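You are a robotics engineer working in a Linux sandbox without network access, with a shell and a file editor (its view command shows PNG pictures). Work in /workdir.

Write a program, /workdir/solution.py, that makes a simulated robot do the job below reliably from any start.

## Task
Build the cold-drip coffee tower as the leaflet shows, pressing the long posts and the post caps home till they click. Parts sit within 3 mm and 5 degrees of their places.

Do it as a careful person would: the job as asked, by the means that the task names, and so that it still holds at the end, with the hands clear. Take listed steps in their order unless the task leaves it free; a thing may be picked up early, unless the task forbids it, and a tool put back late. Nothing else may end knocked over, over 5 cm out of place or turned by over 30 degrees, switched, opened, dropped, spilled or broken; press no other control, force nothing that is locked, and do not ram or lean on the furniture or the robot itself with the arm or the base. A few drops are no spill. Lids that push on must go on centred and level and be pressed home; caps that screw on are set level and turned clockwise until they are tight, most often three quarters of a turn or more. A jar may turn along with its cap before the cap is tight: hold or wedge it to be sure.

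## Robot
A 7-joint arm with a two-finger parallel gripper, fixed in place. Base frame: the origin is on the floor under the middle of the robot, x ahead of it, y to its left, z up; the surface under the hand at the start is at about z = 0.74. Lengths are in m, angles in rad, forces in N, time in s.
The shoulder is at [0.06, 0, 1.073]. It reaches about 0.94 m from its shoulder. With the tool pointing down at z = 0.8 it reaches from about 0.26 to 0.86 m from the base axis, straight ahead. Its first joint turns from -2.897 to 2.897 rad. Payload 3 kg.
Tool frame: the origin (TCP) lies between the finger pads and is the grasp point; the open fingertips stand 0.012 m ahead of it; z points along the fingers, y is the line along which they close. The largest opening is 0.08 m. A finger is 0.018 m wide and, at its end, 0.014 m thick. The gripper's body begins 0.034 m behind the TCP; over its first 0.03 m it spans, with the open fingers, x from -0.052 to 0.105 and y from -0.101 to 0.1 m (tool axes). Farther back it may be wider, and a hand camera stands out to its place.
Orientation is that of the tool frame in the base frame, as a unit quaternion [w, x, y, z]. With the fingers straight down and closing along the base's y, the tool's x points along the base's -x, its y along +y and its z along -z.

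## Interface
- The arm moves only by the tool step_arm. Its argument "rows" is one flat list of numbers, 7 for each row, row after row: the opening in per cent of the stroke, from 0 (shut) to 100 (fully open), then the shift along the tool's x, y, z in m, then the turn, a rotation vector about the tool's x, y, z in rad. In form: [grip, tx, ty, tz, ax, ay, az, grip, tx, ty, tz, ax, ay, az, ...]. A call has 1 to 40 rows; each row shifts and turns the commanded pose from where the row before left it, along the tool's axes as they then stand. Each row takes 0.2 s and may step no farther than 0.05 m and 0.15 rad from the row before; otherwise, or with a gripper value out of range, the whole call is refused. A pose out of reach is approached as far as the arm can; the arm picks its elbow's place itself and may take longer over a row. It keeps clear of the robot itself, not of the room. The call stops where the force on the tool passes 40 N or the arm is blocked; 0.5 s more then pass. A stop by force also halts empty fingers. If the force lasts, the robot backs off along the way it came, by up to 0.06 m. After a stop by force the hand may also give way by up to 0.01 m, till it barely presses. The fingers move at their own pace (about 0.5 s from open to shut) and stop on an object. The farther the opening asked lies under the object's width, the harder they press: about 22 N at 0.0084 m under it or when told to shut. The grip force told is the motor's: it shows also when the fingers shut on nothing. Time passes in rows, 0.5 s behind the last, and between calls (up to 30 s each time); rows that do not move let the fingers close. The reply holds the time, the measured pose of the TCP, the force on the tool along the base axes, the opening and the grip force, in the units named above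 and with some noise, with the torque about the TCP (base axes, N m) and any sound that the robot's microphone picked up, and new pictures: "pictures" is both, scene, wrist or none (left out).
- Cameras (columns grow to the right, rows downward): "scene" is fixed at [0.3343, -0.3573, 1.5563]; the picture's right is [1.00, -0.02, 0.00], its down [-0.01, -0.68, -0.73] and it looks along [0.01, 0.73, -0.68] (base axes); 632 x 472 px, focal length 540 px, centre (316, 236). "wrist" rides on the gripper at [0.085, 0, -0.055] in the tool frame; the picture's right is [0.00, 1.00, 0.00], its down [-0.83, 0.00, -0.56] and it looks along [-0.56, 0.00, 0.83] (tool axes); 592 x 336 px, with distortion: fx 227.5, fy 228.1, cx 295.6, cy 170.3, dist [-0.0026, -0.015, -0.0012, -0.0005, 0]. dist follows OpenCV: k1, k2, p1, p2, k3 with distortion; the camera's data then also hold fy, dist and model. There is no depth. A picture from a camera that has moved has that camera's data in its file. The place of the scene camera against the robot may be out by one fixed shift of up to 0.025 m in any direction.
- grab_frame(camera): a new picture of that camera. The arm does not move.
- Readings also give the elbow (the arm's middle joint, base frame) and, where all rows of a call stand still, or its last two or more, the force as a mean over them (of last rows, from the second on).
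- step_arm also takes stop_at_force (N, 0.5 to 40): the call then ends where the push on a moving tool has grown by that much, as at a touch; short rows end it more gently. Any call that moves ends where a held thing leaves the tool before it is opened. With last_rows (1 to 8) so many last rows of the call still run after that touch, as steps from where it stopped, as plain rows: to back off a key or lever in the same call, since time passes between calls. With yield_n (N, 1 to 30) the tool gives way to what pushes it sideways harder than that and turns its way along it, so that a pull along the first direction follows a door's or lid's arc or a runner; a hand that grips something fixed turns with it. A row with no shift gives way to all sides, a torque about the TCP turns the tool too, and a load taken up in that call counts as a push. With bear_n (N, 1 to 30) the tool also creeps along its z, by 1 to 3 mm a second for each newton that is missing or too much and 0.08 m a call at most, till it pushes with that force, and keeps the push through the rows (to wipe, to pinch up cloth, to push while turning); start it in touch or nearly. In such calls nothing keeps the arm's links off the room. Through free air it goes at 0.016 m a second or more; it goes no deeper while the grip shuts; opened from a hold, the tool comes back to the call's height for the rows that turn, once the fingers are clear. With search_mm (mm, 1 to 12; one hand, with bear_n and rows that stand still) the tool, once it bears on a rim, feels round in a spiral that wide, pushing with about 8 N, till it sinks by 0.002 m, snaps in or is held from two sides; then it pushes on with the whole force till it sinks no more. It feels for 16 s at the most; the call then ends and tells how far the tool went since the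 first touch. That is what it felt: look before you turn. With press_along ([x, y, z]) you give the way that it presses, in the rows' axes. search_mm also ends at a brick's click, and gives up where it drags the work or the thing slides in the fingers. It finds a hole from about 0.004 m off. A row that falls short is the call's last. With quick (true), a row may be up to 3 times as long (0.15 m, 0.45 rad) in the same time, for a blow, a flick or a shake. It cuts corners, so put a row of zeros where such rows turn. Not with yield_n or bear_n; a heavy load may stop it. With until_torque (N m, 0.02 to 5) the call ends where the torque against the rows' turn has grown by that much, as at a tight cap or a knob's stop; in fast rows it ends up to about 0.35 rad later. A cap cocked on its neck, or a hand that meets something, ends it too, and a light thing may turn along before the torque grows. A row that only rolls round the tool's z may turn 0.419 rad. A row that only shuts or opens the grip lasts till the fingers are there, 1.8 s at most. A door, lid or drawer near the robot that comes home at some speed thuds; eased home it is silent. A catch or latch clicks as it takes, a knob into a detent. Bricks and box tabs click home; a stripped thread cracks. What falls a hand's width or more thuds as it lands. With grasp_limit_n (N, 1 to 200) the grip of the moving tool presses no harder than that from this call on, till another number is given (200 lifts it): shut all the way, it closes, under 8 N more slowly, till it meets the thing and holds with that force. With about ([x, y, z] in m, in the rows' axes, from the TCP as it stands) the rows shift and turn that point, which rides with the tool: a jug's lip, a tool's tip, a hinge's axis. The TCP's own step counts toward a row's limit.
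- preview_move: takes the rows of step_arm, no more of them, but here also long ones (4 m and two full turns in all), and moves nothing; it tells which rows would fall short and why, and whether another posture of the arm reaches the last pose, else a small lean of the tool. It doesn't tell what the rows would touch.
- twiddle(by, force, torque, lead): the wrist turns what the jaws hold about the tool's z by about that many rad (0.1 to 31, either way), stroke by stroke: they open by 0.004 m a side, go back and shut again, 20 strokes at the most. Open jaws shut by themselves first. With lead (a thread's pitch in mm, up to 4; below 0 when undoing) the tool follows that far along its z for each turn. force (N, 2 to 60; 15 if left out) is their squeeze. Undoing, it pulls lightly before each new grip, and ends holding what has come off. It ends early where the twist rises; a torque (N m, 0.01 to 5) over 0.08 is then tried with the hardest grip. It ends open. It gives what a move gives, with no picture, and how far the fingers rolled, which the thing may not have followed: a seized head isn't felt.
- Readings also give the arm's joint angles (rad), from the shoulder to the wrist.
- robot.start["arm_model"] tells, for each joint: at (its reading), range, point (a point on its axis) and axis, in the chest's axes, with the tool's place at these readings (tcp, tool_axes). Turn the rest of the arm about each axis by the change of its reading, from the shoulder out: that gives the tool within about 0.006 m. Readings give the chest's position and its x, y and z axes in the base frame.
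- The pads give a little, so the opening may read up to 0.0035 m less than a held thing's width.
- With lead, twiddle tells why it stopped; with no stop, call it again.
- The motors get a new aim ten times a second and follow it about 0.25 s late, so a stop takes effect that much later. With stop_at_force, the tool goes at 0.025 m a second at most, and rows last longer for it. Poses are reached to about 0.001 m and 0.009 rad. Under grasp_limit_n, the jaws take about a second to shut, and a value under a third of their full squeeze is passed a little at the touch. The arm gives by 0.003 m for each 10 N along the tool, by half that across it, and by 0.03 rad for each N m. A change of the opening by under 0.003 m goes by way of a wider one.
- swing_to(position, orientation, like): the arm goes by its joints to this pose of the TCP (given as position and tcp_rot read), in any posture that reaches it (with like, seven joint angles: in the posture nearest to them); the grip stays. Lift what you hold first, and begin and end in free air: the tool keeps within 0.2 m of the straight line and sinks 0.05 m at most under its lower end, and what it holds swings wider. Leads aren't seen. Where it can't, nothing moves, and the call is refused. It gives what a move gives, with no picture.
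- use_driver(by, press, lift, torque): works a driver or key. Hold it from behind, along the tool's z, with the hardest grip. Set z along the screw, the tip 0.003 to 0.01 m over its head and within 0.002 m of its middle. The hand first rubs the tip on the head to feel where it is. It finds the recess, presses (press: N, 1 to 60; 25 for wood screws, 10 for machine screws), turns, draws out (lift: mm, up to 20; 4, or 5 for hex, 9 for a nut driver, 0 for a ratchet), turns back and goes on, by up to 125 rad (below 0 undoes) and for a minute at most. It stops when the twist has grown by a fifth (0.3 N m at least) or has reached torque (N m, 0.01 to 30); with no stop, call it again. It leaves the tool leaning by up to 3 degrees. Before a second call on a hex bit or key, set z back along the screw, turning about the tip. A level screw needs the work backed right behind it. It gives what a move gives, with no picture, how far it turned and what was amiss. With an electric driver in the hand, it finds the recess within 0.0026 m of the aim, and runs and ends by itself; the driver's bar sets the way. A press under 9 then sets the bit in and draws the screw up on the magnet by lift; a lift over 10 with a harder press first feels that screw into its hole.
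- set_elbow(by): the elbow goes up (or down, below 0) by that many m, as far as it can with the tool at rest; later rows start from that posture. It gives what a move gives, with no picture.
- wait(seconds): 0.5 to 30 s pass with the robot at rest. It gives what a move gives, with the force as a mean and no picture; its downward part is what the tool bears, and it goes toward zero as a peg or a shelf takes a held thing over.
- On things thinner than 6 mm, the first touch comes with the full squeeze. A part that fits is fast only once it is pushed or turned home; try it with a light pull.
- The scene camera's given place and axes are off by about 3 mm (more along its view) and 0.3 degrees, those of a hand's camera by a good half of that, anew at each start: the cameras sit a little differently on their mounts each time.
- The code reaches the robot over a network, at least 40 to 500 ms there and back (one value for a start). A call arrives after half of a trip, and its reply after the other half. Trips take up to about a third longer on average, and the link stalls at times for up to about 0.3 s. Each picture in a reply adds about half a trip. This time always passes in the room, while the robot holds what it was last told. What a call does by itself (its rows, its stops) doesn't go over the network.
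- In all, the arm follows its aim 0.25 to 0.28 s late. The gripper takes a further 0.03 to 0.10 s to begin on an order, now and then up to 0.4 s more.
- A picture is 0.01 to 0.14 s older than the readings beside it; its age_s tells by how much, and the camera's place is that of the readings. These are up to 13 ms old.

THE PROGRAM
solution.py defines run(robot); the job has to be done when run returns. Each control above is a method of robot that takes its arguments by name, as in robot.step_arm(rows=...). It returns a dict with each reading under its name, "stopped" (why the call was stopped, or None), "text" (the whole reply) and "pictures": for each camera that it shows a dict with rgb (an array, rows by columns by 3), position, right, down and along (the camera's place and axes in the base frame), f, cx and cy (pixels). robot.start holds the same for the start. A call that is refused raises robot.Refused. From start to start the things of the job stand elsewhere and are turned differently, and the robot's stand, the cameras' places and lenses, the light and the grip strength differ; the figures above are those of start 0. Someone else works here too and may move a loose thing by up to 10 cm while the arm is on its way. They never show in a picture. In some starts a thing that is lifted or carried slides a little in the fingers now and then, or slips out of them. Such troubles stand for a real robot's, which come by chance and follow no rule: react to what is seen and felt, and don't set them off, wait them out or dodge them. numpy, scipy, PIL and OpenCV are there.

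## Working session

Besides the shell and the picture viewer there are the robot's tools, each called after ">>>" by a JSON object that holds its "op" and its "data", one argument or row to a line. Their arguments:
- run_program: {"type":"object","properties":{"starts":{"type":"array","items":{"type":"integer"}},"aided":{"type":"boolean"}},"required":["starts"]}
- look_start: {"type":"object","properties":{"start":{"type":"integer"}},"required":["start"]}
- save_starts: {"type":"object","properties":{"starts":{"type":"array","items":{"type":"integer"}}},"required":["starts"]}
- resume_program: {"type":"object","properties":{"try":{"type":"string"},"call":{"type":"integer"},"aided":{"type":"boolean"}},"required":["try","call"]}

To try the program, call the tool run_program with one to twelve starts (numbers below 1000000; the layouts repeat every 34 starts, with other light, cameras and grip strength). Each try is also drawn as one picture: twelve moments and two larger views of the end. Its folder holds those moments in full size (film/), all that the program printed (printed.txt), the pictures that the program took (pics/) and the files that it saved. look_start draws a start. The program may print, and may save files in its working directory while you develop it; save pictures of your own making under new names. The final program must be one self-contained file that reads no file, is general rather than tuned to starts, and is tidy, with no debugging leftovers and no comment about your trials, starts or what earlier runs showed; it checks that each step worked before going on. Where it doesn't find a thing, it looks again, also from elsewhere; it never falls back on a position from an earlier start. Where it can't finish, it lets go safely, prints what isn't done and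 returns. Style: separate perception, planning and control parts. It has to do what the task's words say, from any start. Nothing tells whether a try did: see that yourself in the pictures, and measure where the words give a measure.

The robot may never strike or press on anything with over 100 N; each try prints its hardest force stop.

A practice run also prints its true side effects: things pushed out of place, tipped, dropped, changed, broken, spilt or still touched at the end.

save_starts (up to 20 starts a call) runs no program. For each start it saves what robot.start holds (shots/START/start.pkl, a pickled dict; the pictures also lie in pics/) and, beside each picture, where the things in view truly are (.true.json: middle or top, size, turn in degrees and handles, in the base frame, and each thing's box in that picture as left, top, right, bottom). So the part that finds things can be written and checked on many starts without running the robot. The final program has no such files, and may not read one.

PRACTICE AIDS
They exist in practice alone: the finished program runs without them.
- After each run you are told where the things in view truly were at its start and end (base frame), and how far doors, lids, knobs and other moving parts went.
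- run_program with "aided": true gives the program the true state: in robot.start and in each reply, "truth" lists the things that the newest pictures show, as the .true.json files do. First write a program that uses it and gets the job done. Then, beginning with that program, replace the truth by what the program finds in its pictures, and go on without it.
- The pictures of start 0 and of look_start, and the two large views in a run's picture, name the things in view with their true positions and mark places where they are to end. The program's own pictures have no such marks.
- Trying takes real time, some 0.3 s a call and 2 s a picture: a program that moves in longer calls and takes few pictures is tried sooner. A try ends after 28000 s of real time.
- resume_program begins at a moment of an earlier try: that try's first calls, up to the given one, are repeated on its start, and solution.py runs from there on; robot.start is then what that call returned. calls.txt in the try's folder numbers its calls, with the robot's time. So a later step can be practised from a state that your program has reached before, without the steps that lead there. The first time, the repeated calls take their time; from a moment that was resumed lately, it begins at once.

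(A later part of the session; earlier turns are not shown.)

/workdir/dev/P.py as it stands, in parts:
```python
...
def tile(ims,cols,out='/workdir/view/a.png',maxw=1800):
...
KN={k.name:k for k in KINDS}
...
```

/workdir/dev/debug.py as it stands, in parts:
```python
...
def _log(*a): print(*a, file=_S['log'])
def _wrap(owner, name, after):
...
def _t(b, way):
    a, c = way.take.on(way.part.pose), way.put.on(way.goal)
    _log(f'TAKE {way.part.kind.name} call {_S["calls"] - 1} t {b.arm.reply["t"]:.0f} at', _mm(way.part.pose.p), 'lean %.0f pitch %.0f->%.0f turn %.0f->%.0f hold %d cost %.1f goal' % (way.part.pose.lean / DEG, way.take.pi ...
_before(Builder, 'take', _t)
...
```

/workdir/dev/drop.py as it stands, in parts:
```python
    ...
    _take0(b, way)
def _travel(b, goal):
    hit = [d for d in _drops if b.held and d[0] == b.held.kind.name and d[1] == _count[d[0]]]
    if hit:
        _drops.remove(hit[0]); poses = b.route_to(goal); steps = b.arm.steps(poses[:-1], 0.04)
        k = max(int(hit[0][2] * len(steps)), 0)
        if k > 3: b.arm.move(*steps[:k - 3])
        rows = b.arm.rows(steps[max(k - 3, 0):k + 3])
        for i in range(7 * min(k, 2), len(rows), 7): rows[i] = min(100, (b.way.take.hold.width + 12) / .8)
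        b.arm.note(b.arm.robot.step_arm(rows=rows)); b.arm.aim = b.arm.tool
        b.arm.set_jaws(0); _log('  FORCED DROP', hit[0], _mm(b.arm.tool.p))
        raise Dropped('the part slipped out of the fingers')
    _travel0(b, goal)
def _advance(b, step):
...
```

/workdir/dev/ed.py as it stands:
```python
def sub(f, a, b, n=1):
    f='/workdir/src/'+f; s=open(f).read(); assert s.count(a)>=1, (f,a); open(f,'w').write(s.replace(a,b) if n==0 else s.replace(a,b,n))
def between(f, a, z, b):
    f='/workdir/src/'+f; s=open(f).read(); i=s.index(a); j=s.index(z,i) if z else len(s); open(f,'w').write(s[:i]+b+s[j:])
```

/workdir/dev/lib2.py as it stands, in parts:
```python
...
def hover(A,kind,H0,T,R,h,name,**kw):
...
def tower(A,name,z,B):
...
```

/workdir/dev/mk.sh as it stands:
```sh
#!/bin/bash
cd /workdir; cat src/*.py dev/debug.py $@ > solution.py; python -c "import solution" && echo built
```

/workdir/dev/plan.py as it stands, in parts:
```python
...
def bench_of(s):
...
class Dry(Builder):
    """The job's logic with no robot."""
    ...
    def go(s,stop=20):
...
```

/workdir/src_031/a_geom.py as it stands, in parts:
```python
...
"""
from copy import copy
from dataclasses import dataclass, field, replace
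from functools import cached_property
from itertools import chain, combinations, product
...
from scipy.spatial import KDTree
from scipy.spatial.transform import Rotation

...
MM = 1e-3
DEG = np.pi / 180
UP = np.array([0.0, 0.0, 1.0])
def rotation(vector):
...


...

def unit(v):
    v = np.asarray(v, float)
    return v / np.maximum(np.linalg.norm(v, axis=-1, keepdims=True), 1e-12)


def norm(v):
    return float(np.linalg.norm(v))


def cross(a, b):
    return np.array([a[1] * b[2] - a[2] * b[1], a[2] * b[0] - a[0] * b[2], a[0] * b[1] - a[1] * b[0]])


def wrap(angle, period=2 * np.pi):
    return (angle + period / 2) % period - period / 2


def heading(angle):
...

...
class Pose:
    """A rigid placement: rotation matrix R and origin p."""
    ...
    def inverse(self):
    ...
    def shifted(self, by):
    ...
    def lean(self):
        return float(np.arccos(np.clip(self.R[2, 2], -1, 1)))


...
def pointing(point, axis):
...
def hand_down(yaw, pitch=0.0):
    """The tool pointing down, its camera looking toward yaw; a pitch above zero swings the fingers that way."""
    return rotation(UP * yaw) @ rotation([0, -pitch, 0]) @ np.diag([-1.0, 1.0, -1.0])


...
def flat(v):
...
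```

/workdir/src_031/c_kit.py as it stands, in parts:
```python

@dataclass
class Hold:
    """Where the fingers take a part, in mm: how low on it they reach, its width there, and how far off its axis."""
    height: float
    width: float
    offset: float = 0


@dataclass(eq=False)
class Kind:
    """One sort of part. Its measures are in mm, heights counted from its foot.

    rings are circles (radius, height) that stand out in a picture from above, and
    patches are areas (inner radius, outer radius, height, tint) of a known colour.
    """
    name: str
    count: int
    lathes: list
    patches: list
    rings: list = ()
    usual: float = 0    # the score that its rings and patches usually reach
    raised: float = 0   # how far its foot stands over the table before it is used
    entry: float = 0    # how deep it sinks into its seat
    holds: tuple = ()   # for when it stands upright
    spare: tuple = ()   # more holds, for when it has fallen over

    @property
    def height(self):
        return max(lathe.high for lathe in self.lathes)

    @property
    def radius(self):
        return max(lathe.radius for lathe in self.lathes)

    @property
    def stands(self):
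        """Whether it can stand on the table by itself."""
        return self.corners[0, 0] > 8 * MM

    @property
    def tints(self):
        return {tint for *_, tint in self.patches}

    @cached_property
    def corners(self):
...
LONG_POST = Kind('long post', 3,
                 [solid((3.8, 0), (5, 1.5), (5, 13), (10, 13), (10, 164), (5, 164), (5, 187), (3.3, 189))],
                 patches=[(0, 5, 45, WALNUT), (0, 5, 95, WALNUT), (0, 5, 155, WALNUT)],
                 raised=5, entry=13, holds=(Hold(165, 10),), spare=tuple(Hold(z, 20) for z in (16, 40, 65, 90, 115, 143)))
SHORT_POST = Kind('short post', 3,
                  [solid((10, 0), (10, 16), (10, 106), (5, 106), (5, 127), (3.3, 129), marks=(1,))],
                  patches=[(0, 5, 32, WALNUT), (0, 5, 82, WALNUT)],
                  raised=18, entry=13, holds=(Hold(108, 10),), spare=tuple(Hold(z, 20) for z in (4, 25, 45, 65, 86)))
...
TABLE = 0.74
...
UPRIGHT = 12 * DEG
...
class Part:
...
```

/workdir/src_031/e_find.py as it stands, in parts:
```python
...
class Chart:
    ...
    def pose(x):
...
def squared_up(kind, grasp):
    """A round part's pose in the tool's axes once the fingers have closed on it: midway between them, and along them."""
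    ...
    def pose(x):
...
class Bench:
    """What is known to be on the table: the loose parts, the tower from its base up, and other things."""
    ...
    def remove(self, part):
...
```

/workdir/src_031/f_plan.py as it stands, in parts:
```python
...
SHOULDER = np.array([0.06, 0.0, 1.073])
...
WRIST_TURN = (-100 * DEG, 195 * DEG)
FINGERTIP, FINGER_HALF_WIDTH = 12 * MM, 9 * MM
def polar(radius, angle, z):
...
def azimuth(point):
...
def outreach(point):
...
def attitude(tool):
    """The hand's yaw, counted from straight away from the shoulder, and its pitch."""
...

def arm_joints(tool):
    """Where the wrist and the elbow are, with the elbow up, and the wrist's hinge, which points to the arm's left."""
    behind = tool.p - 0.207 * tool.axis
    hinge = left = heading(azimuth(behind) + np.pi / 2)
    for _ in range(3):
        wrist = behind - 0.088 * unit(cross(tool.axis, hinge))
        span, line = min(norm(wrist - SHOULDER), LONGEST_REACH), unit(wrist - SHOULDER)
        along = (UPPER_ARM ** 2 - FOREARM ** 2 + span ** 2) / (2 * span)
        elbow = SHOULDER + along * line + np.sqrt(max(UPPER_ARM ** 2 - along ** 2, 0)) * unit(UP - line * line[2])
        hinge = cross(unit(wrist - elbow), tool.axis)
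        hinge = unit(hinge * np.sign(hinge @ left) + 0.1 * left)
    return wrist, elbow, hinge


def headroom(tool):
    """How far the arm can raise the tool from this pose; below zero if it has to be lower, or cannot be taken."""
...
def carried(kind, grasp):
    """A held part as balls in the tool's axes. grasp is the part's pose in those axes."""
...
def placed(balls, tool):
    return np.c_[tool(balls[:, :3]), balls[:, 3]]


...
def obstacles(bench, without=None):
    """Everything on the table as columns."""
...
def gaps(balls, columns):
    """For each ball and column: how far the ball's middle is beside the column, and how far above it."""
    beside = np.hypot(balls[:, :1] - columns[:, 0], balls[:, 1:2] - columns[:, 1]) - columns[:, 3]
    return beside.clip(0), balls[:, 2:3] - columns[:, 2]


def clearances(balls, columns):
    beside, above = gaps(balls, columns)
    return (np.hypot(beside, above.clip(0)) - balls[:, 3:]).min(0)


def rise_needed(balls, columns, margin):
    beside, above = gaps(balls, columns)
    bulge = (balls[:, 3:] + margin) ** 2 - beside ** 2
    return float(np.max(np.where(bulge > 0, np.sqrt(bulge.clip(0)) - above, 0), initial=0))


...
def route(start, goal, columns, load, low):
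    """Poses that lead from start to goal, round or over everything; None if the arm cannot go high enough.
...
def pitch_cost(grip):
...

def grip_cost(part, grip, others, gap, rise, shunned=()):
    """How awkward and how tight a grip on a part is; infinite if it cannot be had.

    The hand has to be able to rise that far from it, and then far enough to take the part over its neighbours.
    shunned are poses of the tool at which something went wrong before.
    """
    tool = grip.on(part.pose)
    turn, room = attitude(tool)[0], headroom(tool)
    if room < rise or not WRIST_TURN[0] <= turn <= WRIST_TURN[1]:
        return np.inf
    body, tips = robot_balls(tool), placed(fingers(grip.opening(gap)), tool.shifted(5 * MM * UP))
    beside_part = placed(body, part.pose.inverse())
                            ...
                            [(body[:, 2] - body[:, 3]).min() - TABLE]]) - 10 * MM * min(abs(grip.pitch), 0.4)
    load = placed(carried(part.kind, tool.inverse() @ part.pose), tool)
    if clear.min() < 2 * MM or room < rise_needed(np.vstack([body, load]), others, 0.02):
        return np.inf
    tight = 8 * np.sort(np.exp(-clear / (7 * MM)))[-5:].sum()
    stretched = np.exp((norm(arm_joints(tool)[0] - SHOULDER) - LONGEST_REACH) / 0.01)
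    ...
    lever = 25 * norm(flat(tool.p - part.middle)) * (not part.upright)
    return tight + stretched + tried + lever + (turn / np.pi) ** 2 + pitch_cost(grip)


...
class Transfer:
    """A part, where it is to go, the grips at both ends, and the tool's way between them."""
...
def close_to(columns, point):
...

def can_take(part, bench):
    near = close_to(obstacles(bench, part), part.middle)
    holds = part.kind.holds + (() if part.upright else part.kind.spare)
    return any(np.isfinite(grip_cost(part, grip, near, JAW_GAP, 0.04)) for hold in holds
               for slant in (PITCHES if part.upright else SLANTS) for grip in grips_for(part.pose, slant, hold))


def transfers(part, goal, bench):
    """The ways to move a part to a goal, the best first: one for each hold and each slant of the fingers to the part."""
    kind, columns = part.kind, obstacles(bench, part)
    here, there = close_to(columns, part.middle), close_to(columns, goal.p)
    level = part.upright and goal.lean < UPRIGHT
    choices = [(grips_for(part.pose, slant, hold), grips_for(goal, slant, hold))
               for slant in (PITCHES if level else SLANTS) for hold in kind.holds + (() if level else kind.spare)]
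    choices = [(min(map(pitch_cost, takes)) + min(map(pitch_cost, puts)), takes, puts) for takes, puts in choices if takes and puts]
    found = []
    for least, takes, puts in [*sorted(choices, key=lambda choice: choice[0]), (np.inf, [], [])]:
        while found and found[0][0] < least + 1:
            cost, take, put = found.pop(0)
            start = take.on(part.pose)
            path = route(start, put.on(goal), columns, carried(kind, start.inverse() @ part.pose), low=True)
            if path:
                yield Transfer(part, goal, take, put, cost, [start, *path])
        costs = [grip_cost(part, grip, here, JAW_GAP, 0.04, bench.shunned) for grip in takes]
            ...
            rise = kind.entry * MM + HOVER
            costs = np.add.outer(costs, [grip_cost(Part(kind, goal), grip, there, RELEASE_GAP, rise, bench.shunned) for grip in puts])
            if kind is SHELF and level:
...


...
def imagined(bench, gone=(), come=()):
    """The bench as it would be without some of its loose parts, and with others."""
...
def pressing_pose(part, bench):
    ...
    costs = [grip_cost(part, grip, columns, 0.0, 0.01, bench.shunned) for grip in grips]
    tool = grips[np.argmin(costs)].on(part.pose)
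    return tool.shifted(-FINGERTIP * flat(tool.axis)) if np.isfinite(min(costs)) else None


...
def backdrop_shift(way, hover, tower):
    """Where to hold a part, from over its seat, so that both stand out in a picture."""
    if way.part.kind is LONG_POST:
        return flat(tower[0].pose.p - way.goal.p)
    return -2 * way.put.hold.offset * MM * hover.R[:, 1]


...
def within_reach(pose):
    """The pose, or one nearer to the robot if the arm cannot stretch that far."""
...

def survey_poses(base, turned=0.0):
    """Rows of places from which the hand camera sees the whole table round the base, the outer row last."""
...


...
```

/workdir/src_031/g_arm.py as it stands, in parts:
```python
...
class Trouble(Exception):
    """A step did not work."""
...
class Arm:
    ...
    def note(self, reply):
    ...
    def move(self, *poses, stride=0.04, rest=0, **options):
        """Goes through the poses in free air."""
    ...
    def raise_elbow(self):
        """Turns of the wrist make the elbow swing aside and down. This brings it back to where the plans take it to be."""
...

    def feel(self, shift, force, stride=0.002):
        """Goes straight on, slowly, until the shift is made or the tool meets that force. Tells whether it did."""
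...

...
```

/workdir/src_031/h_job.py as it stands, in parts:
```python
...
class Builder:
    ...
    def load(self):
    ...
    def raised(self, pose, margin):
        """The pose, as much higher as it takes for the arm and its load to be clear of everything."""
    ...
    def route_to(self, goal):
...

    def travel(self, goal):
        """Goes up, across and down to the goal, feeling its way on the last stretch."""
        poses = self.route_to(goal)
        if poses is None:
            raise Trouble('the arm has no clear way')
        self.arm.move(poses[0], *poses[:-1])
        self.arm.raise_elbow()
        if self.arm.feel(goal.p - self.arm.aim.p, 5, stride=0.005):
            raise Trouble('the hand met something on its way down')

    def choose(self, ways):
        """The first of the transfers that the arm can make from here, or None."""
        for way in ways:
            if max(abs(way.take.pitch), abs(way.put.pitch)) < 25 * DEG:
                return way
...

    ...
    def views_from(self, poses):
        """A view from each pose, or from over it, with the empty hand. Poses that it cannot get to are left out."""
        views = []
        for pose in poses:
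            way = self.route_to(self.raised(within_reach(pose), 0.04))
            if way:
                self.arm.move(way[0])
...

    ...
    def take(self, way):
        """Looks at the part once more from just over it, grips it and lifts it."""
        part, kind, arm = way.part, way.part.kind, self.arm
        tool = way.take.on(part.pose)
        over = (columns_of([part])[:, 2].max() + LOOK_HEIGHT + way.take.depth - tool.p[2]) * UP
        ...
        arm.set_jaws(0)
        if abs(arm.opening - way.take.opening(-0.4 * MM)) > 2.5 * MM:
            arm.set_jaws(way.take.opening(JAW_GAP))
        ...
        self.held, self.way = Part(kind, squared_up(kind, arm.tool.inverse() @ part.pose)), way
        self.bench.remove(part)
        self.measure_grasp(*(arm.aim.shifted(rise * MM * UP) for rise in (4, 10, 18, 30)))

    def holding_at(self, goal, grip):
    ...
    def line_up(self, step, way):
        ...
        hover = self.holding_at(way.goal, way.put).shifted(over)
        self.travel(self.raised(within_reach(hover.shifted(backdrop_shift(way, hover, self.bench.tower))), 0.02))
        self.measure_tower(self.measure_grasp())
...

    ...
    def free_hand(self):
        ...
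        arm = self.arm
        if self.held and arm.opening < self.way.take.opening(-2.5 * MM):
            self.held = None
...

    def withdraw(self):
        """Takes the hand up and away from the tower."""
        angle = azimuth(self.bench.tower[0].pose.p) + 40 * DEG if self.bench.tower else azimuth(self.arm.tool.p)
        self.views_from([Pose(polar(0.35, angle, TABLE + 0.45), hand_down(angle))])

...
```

```bash
cd /workdir/dev; python - <<'E'
from ed import *
sub('c_kit.py','''    @property
    def upright(self):
        return self.pose.lean < UPRIGHT
''','''    @property
    def upright(self):
        return self.pose.lean < UPRIGHT

    @property
    def lowest(self):
        return self.pose.p[2] + (self.kind.corners @ [-np.sin(self.pose.lean), np.cos(self.pose.lean)]).min()
''')
between('f_plan.py','@dataclass\nclass Grip:','def grip_cost','''@dataclass
class Grip:
    """How the hand stands when it holds a part. With a skew, a lying part swivels by that angle as the fingers close."""
    yaw: float
    pitch: float
    hold: Hold
    skew: float = 0.0

    @property
    def depth(self):
        """How far the fingers reach under the tool's origin."""
        return FINGERTIP * np.cos(self.pitch) + FINGER_HALF_WIDTH * abs(np.sin(self.pitch))

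    @property
    def width(self):
        return self.hold.width * MM

    @property
    def slant_cost(self):
        return (self.pitch / (20 * DEG)) ** 2 + abs(self.skew) / (3 * DEG)

    def opening(self, gap):
        """The opening that leaves this gap on either side of the part."""
        return self.width / np.cos(self.skew) + 2 * FINGERTIP * abs(np.tan(self.skew)) + 2 * gap

    def on(self, part):
        """The tool's pose for this grip on a part. The fingers stay clear of what it rests on."""
        R, axis = hand_down(self.yaw, self.pitch), part.pose.axis
        lift = self.hold.height * MM - FINGERTIP * R[:, 2] @ axis + FINGER_HALF_WIDTH * abs(R[:, 0] @ axis)
        point = part.pose(lift * UP) + self.hold.offset * MM * R[:, 1]
        return Pose(point + max(max(part.lowest, TABLE) + 2 * MM + self.depth - point[2], 0) * UP, R)

    def grasp(self, part):
        """The pose that the part will have in the tool's axes."""
        return squared_up(part.kind, self.on(part).inverse() @ part.pose)


YAWS = np.arange(36) * 10 * DEG
PITCHES = np.array([0, 10, -10, 20, -20, 27, -27, 34, -34, 42, -42]) * DEG
SLANTS, STEEPEST = np.arange(-180, 180, 4) * DEG, 66 * DEG
SKEWS = np.array([12, -12, 24, -24, 36, -36, 48, -48]) * DEG
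JAW_GAP, RELEASE_GAP, HOVER = 9 * MM, 4 * MM, 12 * MM
EASY = 24   # the cost up to which a fallen part is set upright straight away


def grips_for(pose, slant, hold, skew=0.0):
    """The grips in which the fingers close level, and meet a part in this pose at that slant to its axis."""
    if np.sin(pose.lean) < np.sin(UPRIGHT):
        options = [(pose.yaw + yaw, slant - np.pi * (pose.axis[2] < 0)) for yaw in YAWS if not skew]
    else:
        toward = np.arctan2(pose.axis[1], pose.axis[0]) + skew
        options = [(toward, slant - pose.lean), (toward + np.pi, slant + pose.lean)]
    return [Grip(yaw, wrap(pitch), hold, skew) for yaw, pitch in options if abs(wrap(pitch)) < STEEPEST]


def grip_choices(part, level):
    """The slants, holds and skews worth trying on a part; level says that it is upright and is to stay so."""
    if level:
        return list(product(PITCHES, part.kind.holds, [0.0]))
    holds = part.kind.holds + part.kind.spare
    return [*product(SLANTS, holds, [0.0]), *product(SLANTS[::3], [hold for hold in holds if hold.width < 25], SKEWS)]


def can_swivel(part, pose, others):
    """Whether a lying part can swing round to this pose without running into anything."""
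    spine = np.array([(0, 0, z, part.kind.radius) for z in np.linspace(0, part.kind.height, 12)])
    before, *after = (clearances(placed(spine, between(part.pose, pose, share)), others) for share in (0, 0.5, 1))
    return np.all(np.min(after, 0) > np.minimum(before - 3 * MM, 0))


''')
sub('f_plan.py','''    tool = grip.on(part.pose)
    turn, room = attitude(tool)[0], headroom(tool)
    if room < rise or not WRIST_TURN[0] <= turn <= WRIST_TURN[1]:
        return np.inf
''','''    tool = grip.on(part)
    turn = attitude(tool)[0]
    if not WRIST_TURN[0] <= turn <= WRIST_TURN[1] or headroom(tool) < rise:
        return np.inf
''')
sub('f_plan.py','''    load = placed(carried(part.kind, tool.inverse() @ part.pose), tool)
    if clear.min() < 2 * MM or room < rise_needed(np.vstack([body, load]), others, 0.02):
        return np.inf
''','''    if clear.min() < 2 * MM or grip.skew and not can_swivel(part, tool @ grip.grasp(part), others):
        return np.inf
    if headroom(tool) < rise_needed(np.vstack([body, placed(carried(part.kind, grip.grasp(part)), tool)]), others, 0.02):
        return np.inf
''')
sub('f_plan.py','(turn / np.pi) ** 2 + pitch_cost(grip)','(turn / np.pi) ** 2 + grip.slant_cost')
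between('f_plan.py','def can_take','    found = []\n    for least','''def can_take(part, bench):
    near = close_to(obstacles(bench, part), part.middle)
    return any(np.isfinite(grip_cost(part, grip, near, JAW_GAP, 0.04))
               for choice in grip_choices(part, part.upright) for grip in grips_for(part.pose, *choice))


def transfers(part, goal, bench):
    """The ways to move a part to a goal, the best first: one for each hold and each slant of the fingers to the part."""
    kind, columns, arrived = part.kind, obstacles(bench, part), Part(part.kind, goal)
    here, there = close_to(columns, part.middle), close_to(columns, goal.p)
    level = part.upright and arrived.upright
    pairs = [(grips_for(part.pose, slant, hold, skew), grips_for(goal, slant, hold)) for slant, hold, skew in grip_choices(part, level)]
    choices = [(sum(min(grip.slant_cost for grip in grips) for grips in pair), *pair) for pair in pairs if all(pair)]
''')
sub('f_plan.py','''            start = take.on(part.pose)
            path = route(start, put.on(goal), columns, carried(kind, start.inverse() @ part.pose), low=True)
            if path:
                yield Transfer(part, goal, take, put, cost, [start, *path])''','''            path = route(take.on(part), put.on(arrived), columns, carried(kind, take.grasp(part)), low=True)
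            if path:
                yield Transfer(part, goal, take, put, cost, [take.on(part), *path])''')
sub('f_plan.py','grip_cost(Part(kind, goal), grip, there','grip_cost(arrived, grip, there')
sub('f_plan.py','grips[np.argmin(costs)].on(part.pose)','grips[np.argmin(costs)].on(part)')
sub('h_job.py','way.take.on(part.pose)','way.take.on(part)',0)
sub('h_job.py','''        if abs(arm.opening - way.take.opening(-0.4 * MM)) > 2.5 * MM:''','''        if abs(arm.opening + 0.8 * MM - way.take.width) > 2.5 * MM:''')
sub('h_job.py','''        self.bench.remove(part)
        self.measure_grasp''','''        self.bench.remove(part)
        part.pose = arm.tool @ self.held.pose if way.take.skew else part.pose
        self.measure_grasp''')
sub('h_job.py','arm.opening < self.way.take.opening(-2.5 * MM)','arm.opening < self.way.take.width - 5 * MM')
sub('h_job.py','''    def travel(self, goal):
        """Goes up, across and down to the goal, feeling its way on the last stretch."""
        poses = self.route_to(goal)
        if poses is None:
            raise Trouble('the arm has no clear way')
        self.arm.move(poses[0], *poses[:-1])
        self.arm.raise_elbow()
        if self.arm.feel(goal.p - self.arm.aim.p, 5, stride=0.005):
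            raise Trouble('the hand met something on its way down')
''','''    def unwind(self):
        """Steep grips can leave the upper arm twisted. This undoes that, high over the table and with the hand empty."""
        if self.held is None and self.arm.twisted:
            way = self.route_to(resting_pose(azimuth(self.arm.tool.p)))
            if way:
                self.arm.move(way[0], *way)
                self.arm.untwist()

    def travel(self, *goals):
        """Goes up, across and down to the first of the goals that it can get to, feeling its way on the last stretch."""
        self.unwind()
        poses = next(filter(None, map(self.route_to, goals)), None)
        if poses is None:
            raise Trouble('the arm has no clear way')
        self.arm.move(poses[0], *poses[:-1])
        self.arm.raise_elbow()
        if self.arm.feel(poses[-1].p - self.arm.aim.p, 5, stride=0.005):
            raise Trouble('the hand met something on its way down')
''')
sub('h_job.py','''        for pose in poses:
            way = self.route_to(self.raised(within_reach(pose), 0.04))''','''        for pose in poses:
            self.unwind()
            way = self.route_to(self.raised(within_reach(pose), 0.04))''')
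sub('h_job.py','''        for way in ways:
            if max(abs''','''        self.unwind()
        for way in ways:
            if max(abs''')
sub('h_job.py','''        self.travel(self.raised(within_reach(hover.shifted(backdrop_shift(way, hover, self.bench.tower))), 0.02))''',
'''        self.travel(self.raised(within_reach(hover.shifted(backdrop_shift(way, hover, self.bench.tower))), 0.02), hover)''')
sub('h_job.py','''        angle = azimuth(self.bench.tower[0].pose.p) + 40 * DEG if self.bench.tower else azimuth(self.arm.tool.p)
        self.views_from([Pose(polar(0.35, angle, TABLE + 0.45), hand_down(angle))])''','''        self.travel(resting_pose(azimuth(self.bench.tower[0].pose.p if self.bench.tower else self.arm.tool.p) + 40 * DEG))''')
sub('f_plan.py','''def survey_poses(''','''def resting_pose(angle):
    """A pose high over everything on the table."""
    return Pose(polar(0.45, angle, TABLE + 0.52), hand_down(angle))


def survey_poses(''')
sub('f_plan.py','''    if way.part.kind is LONG_POST:
        return''','''    if way.part.kind is LONG_POST and way.part.upright:
        return''')
sub('g_arm.py','''    def feel(self''','''    @property
    def twisted(self):
        return abs(self.reply['joint angles'][2]) > 1.2

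    def untwist(self):
        """Swings the arm, with the tool where it is, to the posture in which all its hinges are level."""
        like = [azimuth(self.tool.p), 0.0, 0.0, 1.8, 0.0, 1.3, 0.0]
        self.note(self.robot.swing_to(position=self.reply['position'], orientation=self.reply['tcp_rot'], like=like))
        self.aim = self.tool

    def feel(self''')
E
sed -i 's/way.take.on(way.part.pose), way.put.on(way.goal)/way.take.on(way.part), way.put.on(Part(way.part.kind, way.goal))/; s/hold %d cost/hold %d skew %.0f cost/; s/way.take.hold.offset or way.take.hold.height, way.cost/way.take.hold.offset or way.take.hold.height, way.take.skew \/ DEG, way.cost/' debug.py
cat >> debug.py <<'E'
_wrap(Arm, 'untwist', lambda r, arm: _log('    UNTWIST', np.array(arm.reply['joint angles'])))
E
sed -i 's/def _travel(b, goal):/def _travel(b, *goals):\n    goal = next(g for g in goals if b.route_to(g) or g is goals[-1])/; s/_travel0(b, goal)/_travel0(b, *goals)/' drop.py
grep -h "joint angles" ../runs/031_start74/log.txt | head -2 | cut -c1-300; grep -rh "elbow low" ../runs/03[01]_*/log.txt | awk '{print $0}' | sort -k3 -n | head -30; ./mk.sh; python fall.py 031_start73:49:4 031_start71:28:4
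```

```text
      STOP call 131 ['position: [0.7255, 0.3125, 1.0112]', 'contact_force: [1.0, 0.5, 0.1]', 'grip_width: 0.0284', 'gripper_force: 0.1', 'joint angles: [2.859, -1.26, -1.621, 1.176, -1.257, 1.649, 0.915]', 'out of reach, approached as far as the arm can: row 28 (row 28: joint 1 at its end (1 is at t
      STOP call 136 ['position: [0.7126, 0.3306, 1.0009]', 'contact_force: [0.0, -0.1, 0.3]', 'grip_width: 0.0042', 'gripper_force: 0.0', 'joint angles: [2.857, -1.276, -1.614, 1.232, -1.279, 1.625, 1.714]', 'out of reach, approached as far as the arm can: row 16 (row 16: joint 1 at its end (1 is at
    elbow low 2 [ 2.6 -0.2 -1.8  2.2 -0.2  0.9  0.3]
    elbow low 5 [ 2.5 -0.2 -1.8  2.2 -0.2  0.9 -0.2]
    elbow low 6 [ 2.6 -0.2 -1.9  2.2 -0.2  0.9 -0.2]
    elbow low 8 [ 1.9 -0.2 -1.3  2.3 -0.3  0.9  0.1]
    elbow low 12 [ 2.8 -0.3 -1.9  2.1 -0.3  1.   1.9]
    elbow low 13 [ 2.8 -0.3 -2.   2.1 -0.4  1.   1.9]
    elbow low 26 [ 0.8  0.7  0.6  2.1 -0.7  0.6 -2.3]
    elbow low 29 [ 0.8  0.7  0.6  2.1 -0.8  0.5 -2.2]
    elbow low 39 [ 0.9 -0.7 -0.7  2.6 -0.4  1.4  0.4]
    elbow low 40 [ 0.9 -0.7 -0.7  2.6 -0.4  1.4  0.4]
    elbow low 41 [ 2.8 -0.8 -2.1  1.4 -0.7  1.3  0.3]
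    elbow low 59 [ 2.3 -0.6 -1.5  2.4 -0.8  1.   0.4]
    elbow low 125 [ 2.5  1.  -1.4  2.5 -0.4  0.4  1.9]
    elbow low 126 [ 2.6 -1.  -1.6  1.9 -1.   1.4 -1.7]
    elbow low 132 [ 2.6 -1.  -1.6  1.9 -1.   1.4 -1.7]
    elbow low 137 [ 2.7 -1.3 -1.6  1.4 -1.3  1.6  0.2]
    elbow low 228 [ 2.4  1.3 -1.5  2.3  0.3  1.   1.5]
built
031_start73:49:4 [('long post', 76)]
    LAY lopo:-19>-6h40/40, lopo:26>-64h165/21 | 180 92 | 53s
031_start71:28:4 [('long post', 90)]
    LAY lopo:-1>-2h115/7, lopo:26>-64h143/22 | 143 138 42 42 | 61s
```

```bash
cd /workdir/dev; python - <<'E'
from ed import *
sub('g_arm.py','''        self.note(self.robot.swing_to(position=self.reply['position'], orientation=self.reply['tcp_rot'], like=like))
        self.aim = self.tool
''','''        with suppress(self.robot.Refused):
            self.note(self.robot.swing_to(position=self.reply['position'], orientation=self.reply['tcp_rot'], like=like))
            self.aim = self.tool
''')
sub('a_geom.py','from copy import copy\n','from contextlib import suppress\nfrom copy import copy\n')
E
cat > falls.py <<'E'
"""synthetic falls: python falls.py make N | run i j"""
from plan import *
import copy as cp
def rest(kind,foot,yaw,B):
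    cols=obstacles(B); 
    if B.rack is not None: pass
    s=np.linspace(0,kind.height,24); pts=foot+s[:,None]*heading(yaw)
    rad=np.array([ (10 if (13<z/MM<164 if kind is LONG_POST else z/MM<106) else 5)*MM for z in s])
    d=np.hypot(pts[:,:1]-cols[:,0],pts[:,1:2]-cols[:,1])-cols[:,3]
    h=np.where(d<rad[:,None],cols[:,2]+np.sqrt((rad[:,None]**2-d.clip(0)**2).clip(0)),TABLE+rad[:,None]).max(1)
    if h.max()>TABLE+.04: return None
    best=min(((np.max(h-m*(s-s.mean())),m) for m in np.linspace(-.4,.4,81)))
    ax=unit(heading(yaw)+best[1]*UP); mid=flat(pts.mean(0))+best[0]*UP
    return Part(kind,pointing(mid-ax*kind.height/2,ax))
def pack(B): 
    P=lambda p:(p.kind.name,p.pose.p,p.pose.R,p.slot and p.slot[1:],p.staged)
    return dict(tower=[P(p) for p in B.tower],loose=[P(p) for p in B.loose],clutter=B.clutter,spots=B.spots,rack=(B.rack.p,B.rack.R),slots=[(k.name,u,v) for k,u,v in B.slots])
def unpack(d):
    P=lambda n,p,R,s,st: Part(KN[n],Pose(p,R),s and (KN[n],*s),st)
    B=Bench(); B.tower=[P(*x) for x in d['tower']]; B.loose=[P(*x) for x in d['loose']]; B.clutter=d['clutter']; B.spots=d['spots']; B.rack=Pose(*d['rack']); B.slots=[(KN[k],u,v) for k,u,v in d['slots']]; return B
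if __name__=='__main__' and sys.argv[1]=='make':
    rng=np.random.default_rng(int(sys.argv[2])); out=[]
    for s in range(int(sys.argv[2]),34,2):
        B=bench_of(s); D=Dry(B); t0=D.take
        def take(way):
            t0(way)
            if way.part.slot and way.part.kind in (LONG_POST,SHORT_POST) and way.goal.p[2]>TABLE+.005:
                for _ in range(200):
                    f=rng.uniform(-.3,1); p=flat(way.path[int(max(f,0)*(len(way.path)-1))].p); yaw=rng.uniform(0,7)
                    part=rest(way.part.kind,p+flat(rng.normal(0,.03,3))+rng.normal(0,.04)*heading(yaw+np.pi/2)+rng.uniform(-.08,.04)*heading(yaw),yaw,B)
                    if part: out.append((s,pack(imagined(B,come=[part])))); break
        D.take=take; print(s,D.go(13),flush=True)
    pickle.dump(out,open(f'falls{sys.argv[2]}.pkl','wb'))
elif __name__=='__main__':
    A=pickle.load(open('falls0.pkl','rb'))+pickle.load(open('falls1.pkl','rb'))
    for i in eval(sys.argv[2]):
        if i>=len(A): break
        s,d=A[i]; B=unpack(d); p=B.loose[-1]; D=Dry(B)
        print(i,'L%d n%d'%(s,len(B.tower)),p.kind.name,'r%.2f lean%.0f'%(outreach(p.middle),p.pose.lean/DEG),D.go(4 if p.kind is LONG_POST else 13),flush=True)
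E
(OMP_NUM_THREADS=1 python falls.py make 0 > f0.txt & OMP_NUM_THREADS=1 python falls.py make 1 > f1.txt; wait); cat f0.txt f1.txt | grep -c .; grep FAIL f0.txt f1.txt; tail -3 f0.txt
```

```text
34
28  | 42 42 42 | 20s
30 STAND fuli:0/4 | 42 42 42 | 29s
32  | 42 42 42 | 16s
```

```bash
cd /workdir/dev; export OMP_NUM_THREADS=1; (timeout 560 python falls.py run "range(0,204,10)" > f0.txt & timeout 560 python falls.py run "range(5,204,14)" > f1.txt; wait); cat f0.txt f1.txt | cut -c1-200
```

```text
0 L0 n1 long post r0.63 lean90 lopo:-26>64h165/15 | 68 42 42 | 37s
10 L2 n11 short post r0.76 lean90 LAY shpo:-6>-6h65/21, STAND shpo:26>-64h108/18 |  | 47s
20 L6 n3 long post r0.77 lean90 LAY lopo:-2>-2h90/2, lopo:-26>64h143/20 | 48 95 | 21s
30 L10 n1 long post r0.66 lean100 LAY lopo:-8>2h90/6, lopo:-30>60h165/19 | 177 86 42 42 | 39s
40 L12 n11 short post r0.58 lean90 STAND shpo:-38>52h108/16 |  | 15s
50 L16 n3 long post r0.68 lean90 LAY lopo:6>6h90/8, lopo:26>-64h165/19 | 220 140 | 59s
60 L20 n1 long post r0.69 lean90 LAY lopo:2>2h16/13, lopo:26>-64h115/22 | 186 76 42 42 | 27s
70 L22 n11 short post r0.54 lean102 LAY shpo:6>18h4/16, STAND shpo:-30>60h108/15 |  | 25s
80 L26 n3 long post r0.50 lean98 LAY lopo:2>-6h65/15, lopo:-30>60h165/21 | 200 96 | 24s
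90 L30 n1 long post r0.42 lean90 LAY lopo:-2>-2h143/5, lopo:-26>64h143/22 | 52 57 42 42 | 49s
100 L32 n11 short post r0.73 lean90 LAY shpo:6>6h45/23, STAND shpo:26>-64h45/23 |  | 14s
110 L3 n3 long post r0.75 lean90 LAY lopo:6>6h165/8, lopo:-26>64h165/18 | 227 101 | 47s
120 L7 n1 long post r0.80 lean100 LAY lopo:-8>-18h115/35, lopo:-26>64h165/18 | 215 68 167 42 | 39s
130 L9 n11 short post r0.44 lean99 LAY shpo:7>-2h65/2, STAND shpo:-26>64h108/17 |  | 57s
5 L0 n12 short post r0.51 lean90 LAY shpo:-2>-2h45/2, STAND shpo:-26>64h108/17 |  | 38s
19 L6 n2 long post r0.81 lean100 STAND shpo:0/1, LAY lopo:8>18h90/23, lopo:-34>56h165/17 | 214 74 42 | 68s
33 L10 n10 short post r0.70 lean90 FAIL the hand cannot get at the short post |  | 78s
47 L14 n12 short post r0.51 lean90 LAY shpo:2>2h65/2, STAND shpo:-38>52h108/14 |  | 17s
61 L20 n2 long post r0.78 lean100 LAY lopo:0>10h165/8, lopo:-26>64h165/20 | 215 106 42 | 16s
75 L24 n10 short post r0.63 lean90 FAIL the hand cannot get at the short post |  | 71s
89 L28 n12 short post r0.67 lean90 LAY shpo:2>2h4/5, STAND shpo:-26>64h108/17 |  | 19s
103 L1 n2 long post r0.52 lean100 LAY lopo:-4>6h90/21, lopo:-26>64h115/24 | 156 113 42 | 25s
117 L5 n10 short post r0.48 lean90 LAY shpo:-2>-2h86/4, STAND shpo:-34>56h108/15 |  | 13s
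131 L9 n12 short post r0.61 lean90 STAND shpo:-26>64h108/19 |  | 21s
145 L15 n2 long post r0.66 lean90 LAY lopo:2>2h40/4, lopo:-34>56h165/17 | 177 88 167 | 30s
159 L19 n10 short post r0.54 lean90 STAND shpo:-38>52h108/14 |  | 22s
173 L23 n12 short post r0.51 lean90 STAND shpo:26>-64h108/19 |  | 10s
187 L29 n2 long post r0.43 lean90 lopo:30>-60h165/31 | 186 42 | 39s
201 L33 n10 short post r0.53 lean90 LAY shpo:6>6h65/15, STAND shpo:-42>48h108/16 |  | 37s
```

```bash
cd /workdir/dev; export OMP_NUM_THREADS=1; cat > top.py <<'E'
from falls import *
def top(B,size=440,half=.33):
    c=B.tower[0].pose.p; im=np.full((size,size,3),255,np.uint8); k=size/2/half
    P=lambda p:(int(size/2-(p[1]-c[1])*k),int(size/2-(p[0]-c[0])*k))
    for s in B.spots: cv2.circle(im,P(s),1,(220,220,220),-1)
    for col in sorted(obstacles(B),key=lambda c:c[2]):
        g=int(np.clip(220-(col[2]-TABLE)*900,0,255)); cv2.circle(im,P(col),int(col[3]*k),(g,g,g),-1)
    for p in B.loose:
        if not p.upright: cv2.line(im,P(p.pose.p),P(p.pose(UP*p.kind.height)),(0,0,255),3); cv2.circle(im,P(p.pose.p),5,(255,0,0),-1)
    cv2.line(im,P(c),P(SHOULDER),(0,200,0),1); return im
if __name__=='__main__':
    A=pickle.load(open('falls0.pkl','rb'))+pickle.load(open('falls1.pkl','rb'))
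    tile([top(unpack(A[int(i)][1])) for i in sys.argv[1:]],4)
E
python top.py 33 75; python -m cProfile -s cumtime falls.py run "[50]" | head -40 | cut -c1-150
```

```text
50 L16 n3 long post r0.68 lean90 LAY lopo:6>6h90/8, lopo:26>-64h165/19 | 220 140 | 94s
         37697823 function calls (37681684 primitive calls) in 94.255 seconds

   Ordered by: cumulative time

   ncalls  tottime  percall  cumtime  percall filename:lineno(function)
    405/1    0.010    0.000   94.394   94.394 {built-in method builtins.exec}
        1    0.001    0.001   94.394   94.394 falls.py:1(<module>)
        1    0.000    0.000   93.541   93.541 plan.py:41(go)
        2    0.004    0.002   93.540   46.770 all:1964(advance)
  133/121    0.006    0.000   93.520    0.773 {built-in method builtins.next}
       49    0.204    0.004   92.178    1.881 all:1320(transfers)
        2    0.000    0.000   80.398   40.199 all:1951(prepare)
        3    0.000    0.000   46.764   15.588 plan.py:28(choose)
       49    0.355    0.007   46.570    0.950 all:1176(route)
       36    0.000    0.000   42.561    1.182 all:1345(ways_to_fit)
    16415    0.893    0.000   38.503    0.002 all:1272(grip_cost)
        4    0.012    0.003   36.218    9.055 all:1409(onward_cost)
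    95139    8.533    0.000   34.353    0.000 all:1055(arm_joints)
        2    0.000    0.000   33.626   16.813 all:1933(move_aside)
        2    0.003    0.001   33.626   16.813 all:1417(ways_to_lay)
        1    0.007    0.007   29.435   29.435 all:1360(stranded)
  1529449    7.012    0.000   20.503    0.000 all:32(unit)
    40994    0.792    0.000   20.197    0.000 all:1111(robot_balls)
    49732    0.483    0.000   19.625    0.000 all:1069(headroom)
  1967655    9.425    0.000   16.213    0.000 _linalg.py:2623(norm)
    66748    3.292    0.000   13.975    0.000 all:1150(rise_needed)
    98509   11.740    0.000   12.920    0.000 all:1139(gaps)
    46691    2.902    0.000    6.437    0.000 all:1247(grips_for)
     1540    0.620    0.000    5.605    0.004 all:1159(sweep)
    49754    0.755    0.000    5.055    0.000 all:103(hand_down)
    31485    1.535    0.000    4.921    0.000 all:1145(clearances)
    98233    0.443    0.000    4.864    0.000 all:1107(placed)
    21672    0.630    0.000    4.794    0.000 all:1227(on)
   144026    3.389    0.000    4.532    0.000 _index_tricks_impl.py:344(__getitem__)
  1805786    4.454    0.000    4.454    0.000 {method 'reduce' of 'numpy.ufunc' objects}
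   438206    0.772    0.000    4.365    0.000 all:37(norm)
   106612    0.218    0.000    4.002    0.000 all:24(rotation)
   106612    3.639    0.000    3.639    0.000 {Rodrigues}
     9872    1.224    0.000    3.142    0.000 all:1118(columns_of)
```

View /workdir/view/a.png

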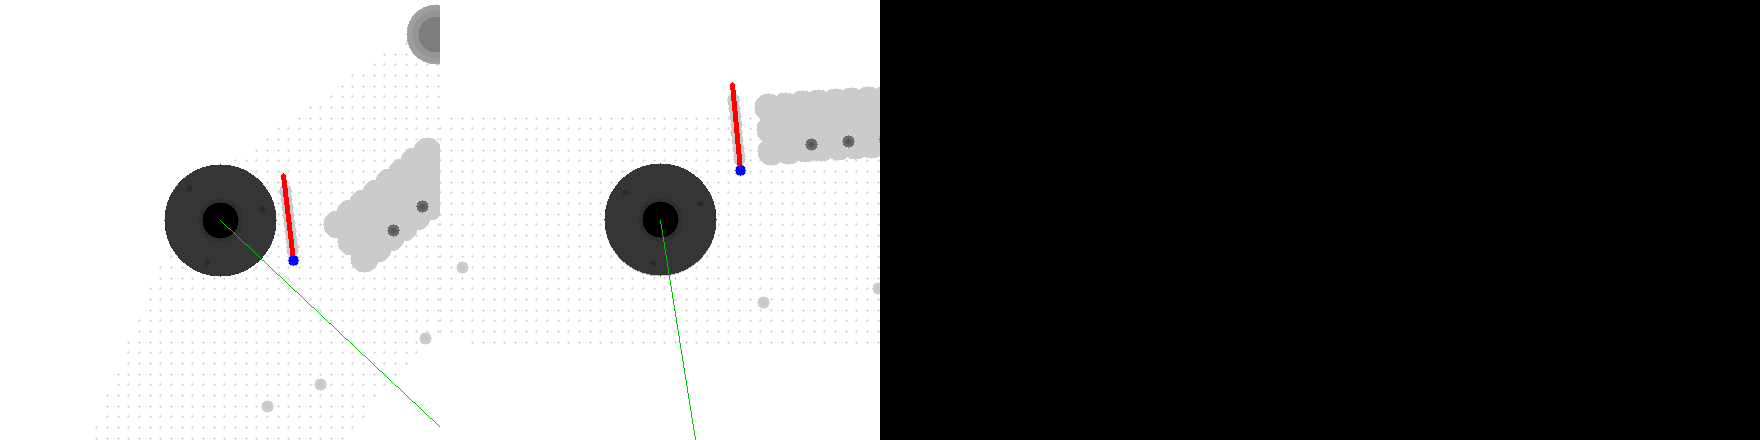

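```bash
cd /workdir/dev; export OMP_NUM_THREADS=1; python - <<'E'
from ed import *
between('a_geom.py','def unit(v)','def cross','''def norm(v):
    return float(np.vdot(v, v)) ** 0.5


def unit(v):
    v = np.asarray(v, float)
    return v / (max(norm(v), 1e-12) if v.ndim == 1 else np.linalg.norm(v, axis=-1, keepdims=True).clip(1e-12))


''')
sub('a_geom.py','from functools import cached_property','from functools import cached_property, lru_cache')
sub('a_geom.py','''    return rotation(UP * yaw) @ rotation([0, -pitch, 0]) @ np.diag([-1.0, 1.0, -1.0])''','''    cy, sy, cp, sp = np.cos(yaw), np.sin(yaw), np.cos(pitch), np.sin(pitch)
    return np.array([[-cy * cp, -sy, cy * sp], [-sy * cp, cy, sy * sp], [-sp, 0, -cp]])''')
sub('a_geom.py','''        return float(np.arccos(np.clip(self.R[2, 2], -1, 1)))''','''        return float(np.arctan2(np.hypot(self.R[0, 2], self.R[1, 2]), self.R[2, 2]))''')
sub('f_plan.py','def arm_joints(tool):','@lru_cache(maxsize=256)\ndef arm_joints(tool):')
sub('f_plan.py','''    return np.c_[tool(balls[:, :3]), balls[:, 3]]''','''    return np.hstack([tool(balls[:, :3]), balls[:, 3:]])''')
sub('f_plan.py','''    beside = np.hypot(balls[:, :1] - columns[:, 0], balls[:, 1:2] - columns[:, 1]) - columns[:, 3]
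    return beside.clip(0), balls[:, 2:3] - columns[:, 2]''','''    return (cdist(balls[:, :2], columns[:, :2]) - columns[:, 3]).clip(0), balls[:, 2:3] - columns[:, 2]''')
sub('f_plan.py','''    return (np.hypot(beside, above.clip(0)) - balls[:, 3:]).min(0)''','''    return (np.sqrt(beside ** 2 + above.clip(0) ** 2) - balls[:, 3:]).min(0)''')
sub('f_plan.py','''    return float(np.max(np.where(bulge > 0, np.sqrt(bulge.clip(0)) - above, 0), initial=0))''','''    return float(np.max(np.sqrt(bulge[bulge > 0]) - above[bulge > 0], initial=0))''')
sub('a_geom.py','from scipy.spatial.transform','from scipy.spatial.distance import cdist\nfrom scipy.spatial.transform')
E
python - <<'E'
from P import *
print(np.abs(hand_down(.7,.4)-rotation(UP*.7) @ rotation([0, -.4, 0]) @ np.diag([-1.0, 1.0, -1.0])).max())
E
python -m cProfile -s tottime falls.py run "[50]" | head -24 | cut -c1-150; python falls.py run "[50]"
```

```text
0.0
50 L16 n3 long post r0.68 lean90 LAY lopo:6>6h90/8, lopo:26>-64h165/19 | 220 140 | 45s
         19240402 function calls (19224265 primitive calls) in 46.217 seconds

   Ordered by: internal time

   ncalls  tottime  percall  cumtime  percall filename:lineno(function)
    42326    3.532    0.000    8.543    0.000 all:1057(arm_joints)
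    66748    2.633    0.000    7.933    0.000 all:1152(rise_needed)
    46691    2.556    0.000    4.919    0.000 all:1249(grips_for)
    98509    2.477    0.000    6.667    0.000 all:1142(gaps)
    98509    2.448    0.000    2.448    0.000 {built-in method scipy.spatial._distance_pybind.cdist_euclidean}
  1016999    2.075    0.000    2.253    0.000 all:33(norm)
   737254    1.787    0.000    3.813    0.000 all:37(unit)
   513255    1.150    0.000    1.150    0.000 all:87(yaw)
   162156    1.139    0.000    1.179    0.000 all:70(__call__)
    45793    1.122    0.000    1.524    0.000 _index_tricks_impl.py:344(__getitem__)
  1019966    1.080    0.000    1.080    0.000 {built-in method numpy.array}
   276359    1.044    0.000    1.044    0.000 {method 'reduce' of 'numpy.ufunc' objects}
     9872    1.023    0.000    2.280    0.000 all:1121(columns_of)
   130017    0.975    0.000    0.975    0.000 _methods.py:98(_clip)
   198104    0.864    0.000    0.864    0.000 all:91(lean)
    40994    0.821    0.000    9.763    0.000 all:1114(robot_balls)
   303688    0.766    0.000    1.033    0.000 all:42(cross)
    16415    0.731    0.000   19.074    0.001 all:1274(grip_cost)
50 L16 n3 long post r0.68 lean90 LAY lopo:6>6h90/8, lopo:26>-64h165/19 | 220 140 | 35s
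```

```bash
cd /workdir/dev; python - <<'E'
from ed import *
between('f_plan.py','''    if np.sin(pose.lean) < np.sin(UPRIGHT):
        options''','def grip_choices','''    if np.sin(pose.lean) < np.sin(UPRIGHT):
        options = [] if skew else [(pose.yaw + YAWS, wrap(slant - np.pi * (pose.axis[2] < 0)))]
    else:
        toward = np.arctan2(pose.axis[1], pose.axis[0]) + skew
        options = [([toward], wrap(slant - pose.lean)), ([toward + np.pi], wrap(slant + pose.lean))]
    return [Grip(yaw, pitch, hold, skew) for yaws, pitch in options if abs(pitch) < STEEPEST for yaw in yaws]


''')
E
cat > drops.json <<'E'
{"77":{"drops":[["long post",1,0.0],["long post",3,0.2],["short post",2,0.15]],"setbacks":8},
 "78":{"drops":[["long post",2,0.15],["short post",1,0.5]],"setbacks":8},
 "79":{"drops":[["short post",1,0.0],["short post",3,0.8]],"setbacks":8},
 "80":{"drops":[["long post",3,0.6],["post cap",2,0.5]],"setbacks":8},
 "81":{"drops":[["long post",1,0.5],["funnel lid",1,0.4],["filter disc",1,0.3]],"setbacks":8},
 "82":{"drops":[["short post",2,0.4],["valve needle",1,0.2]],"setbacks":8}}
E
./mk.sh dev/drop.py
```

```text
built
```

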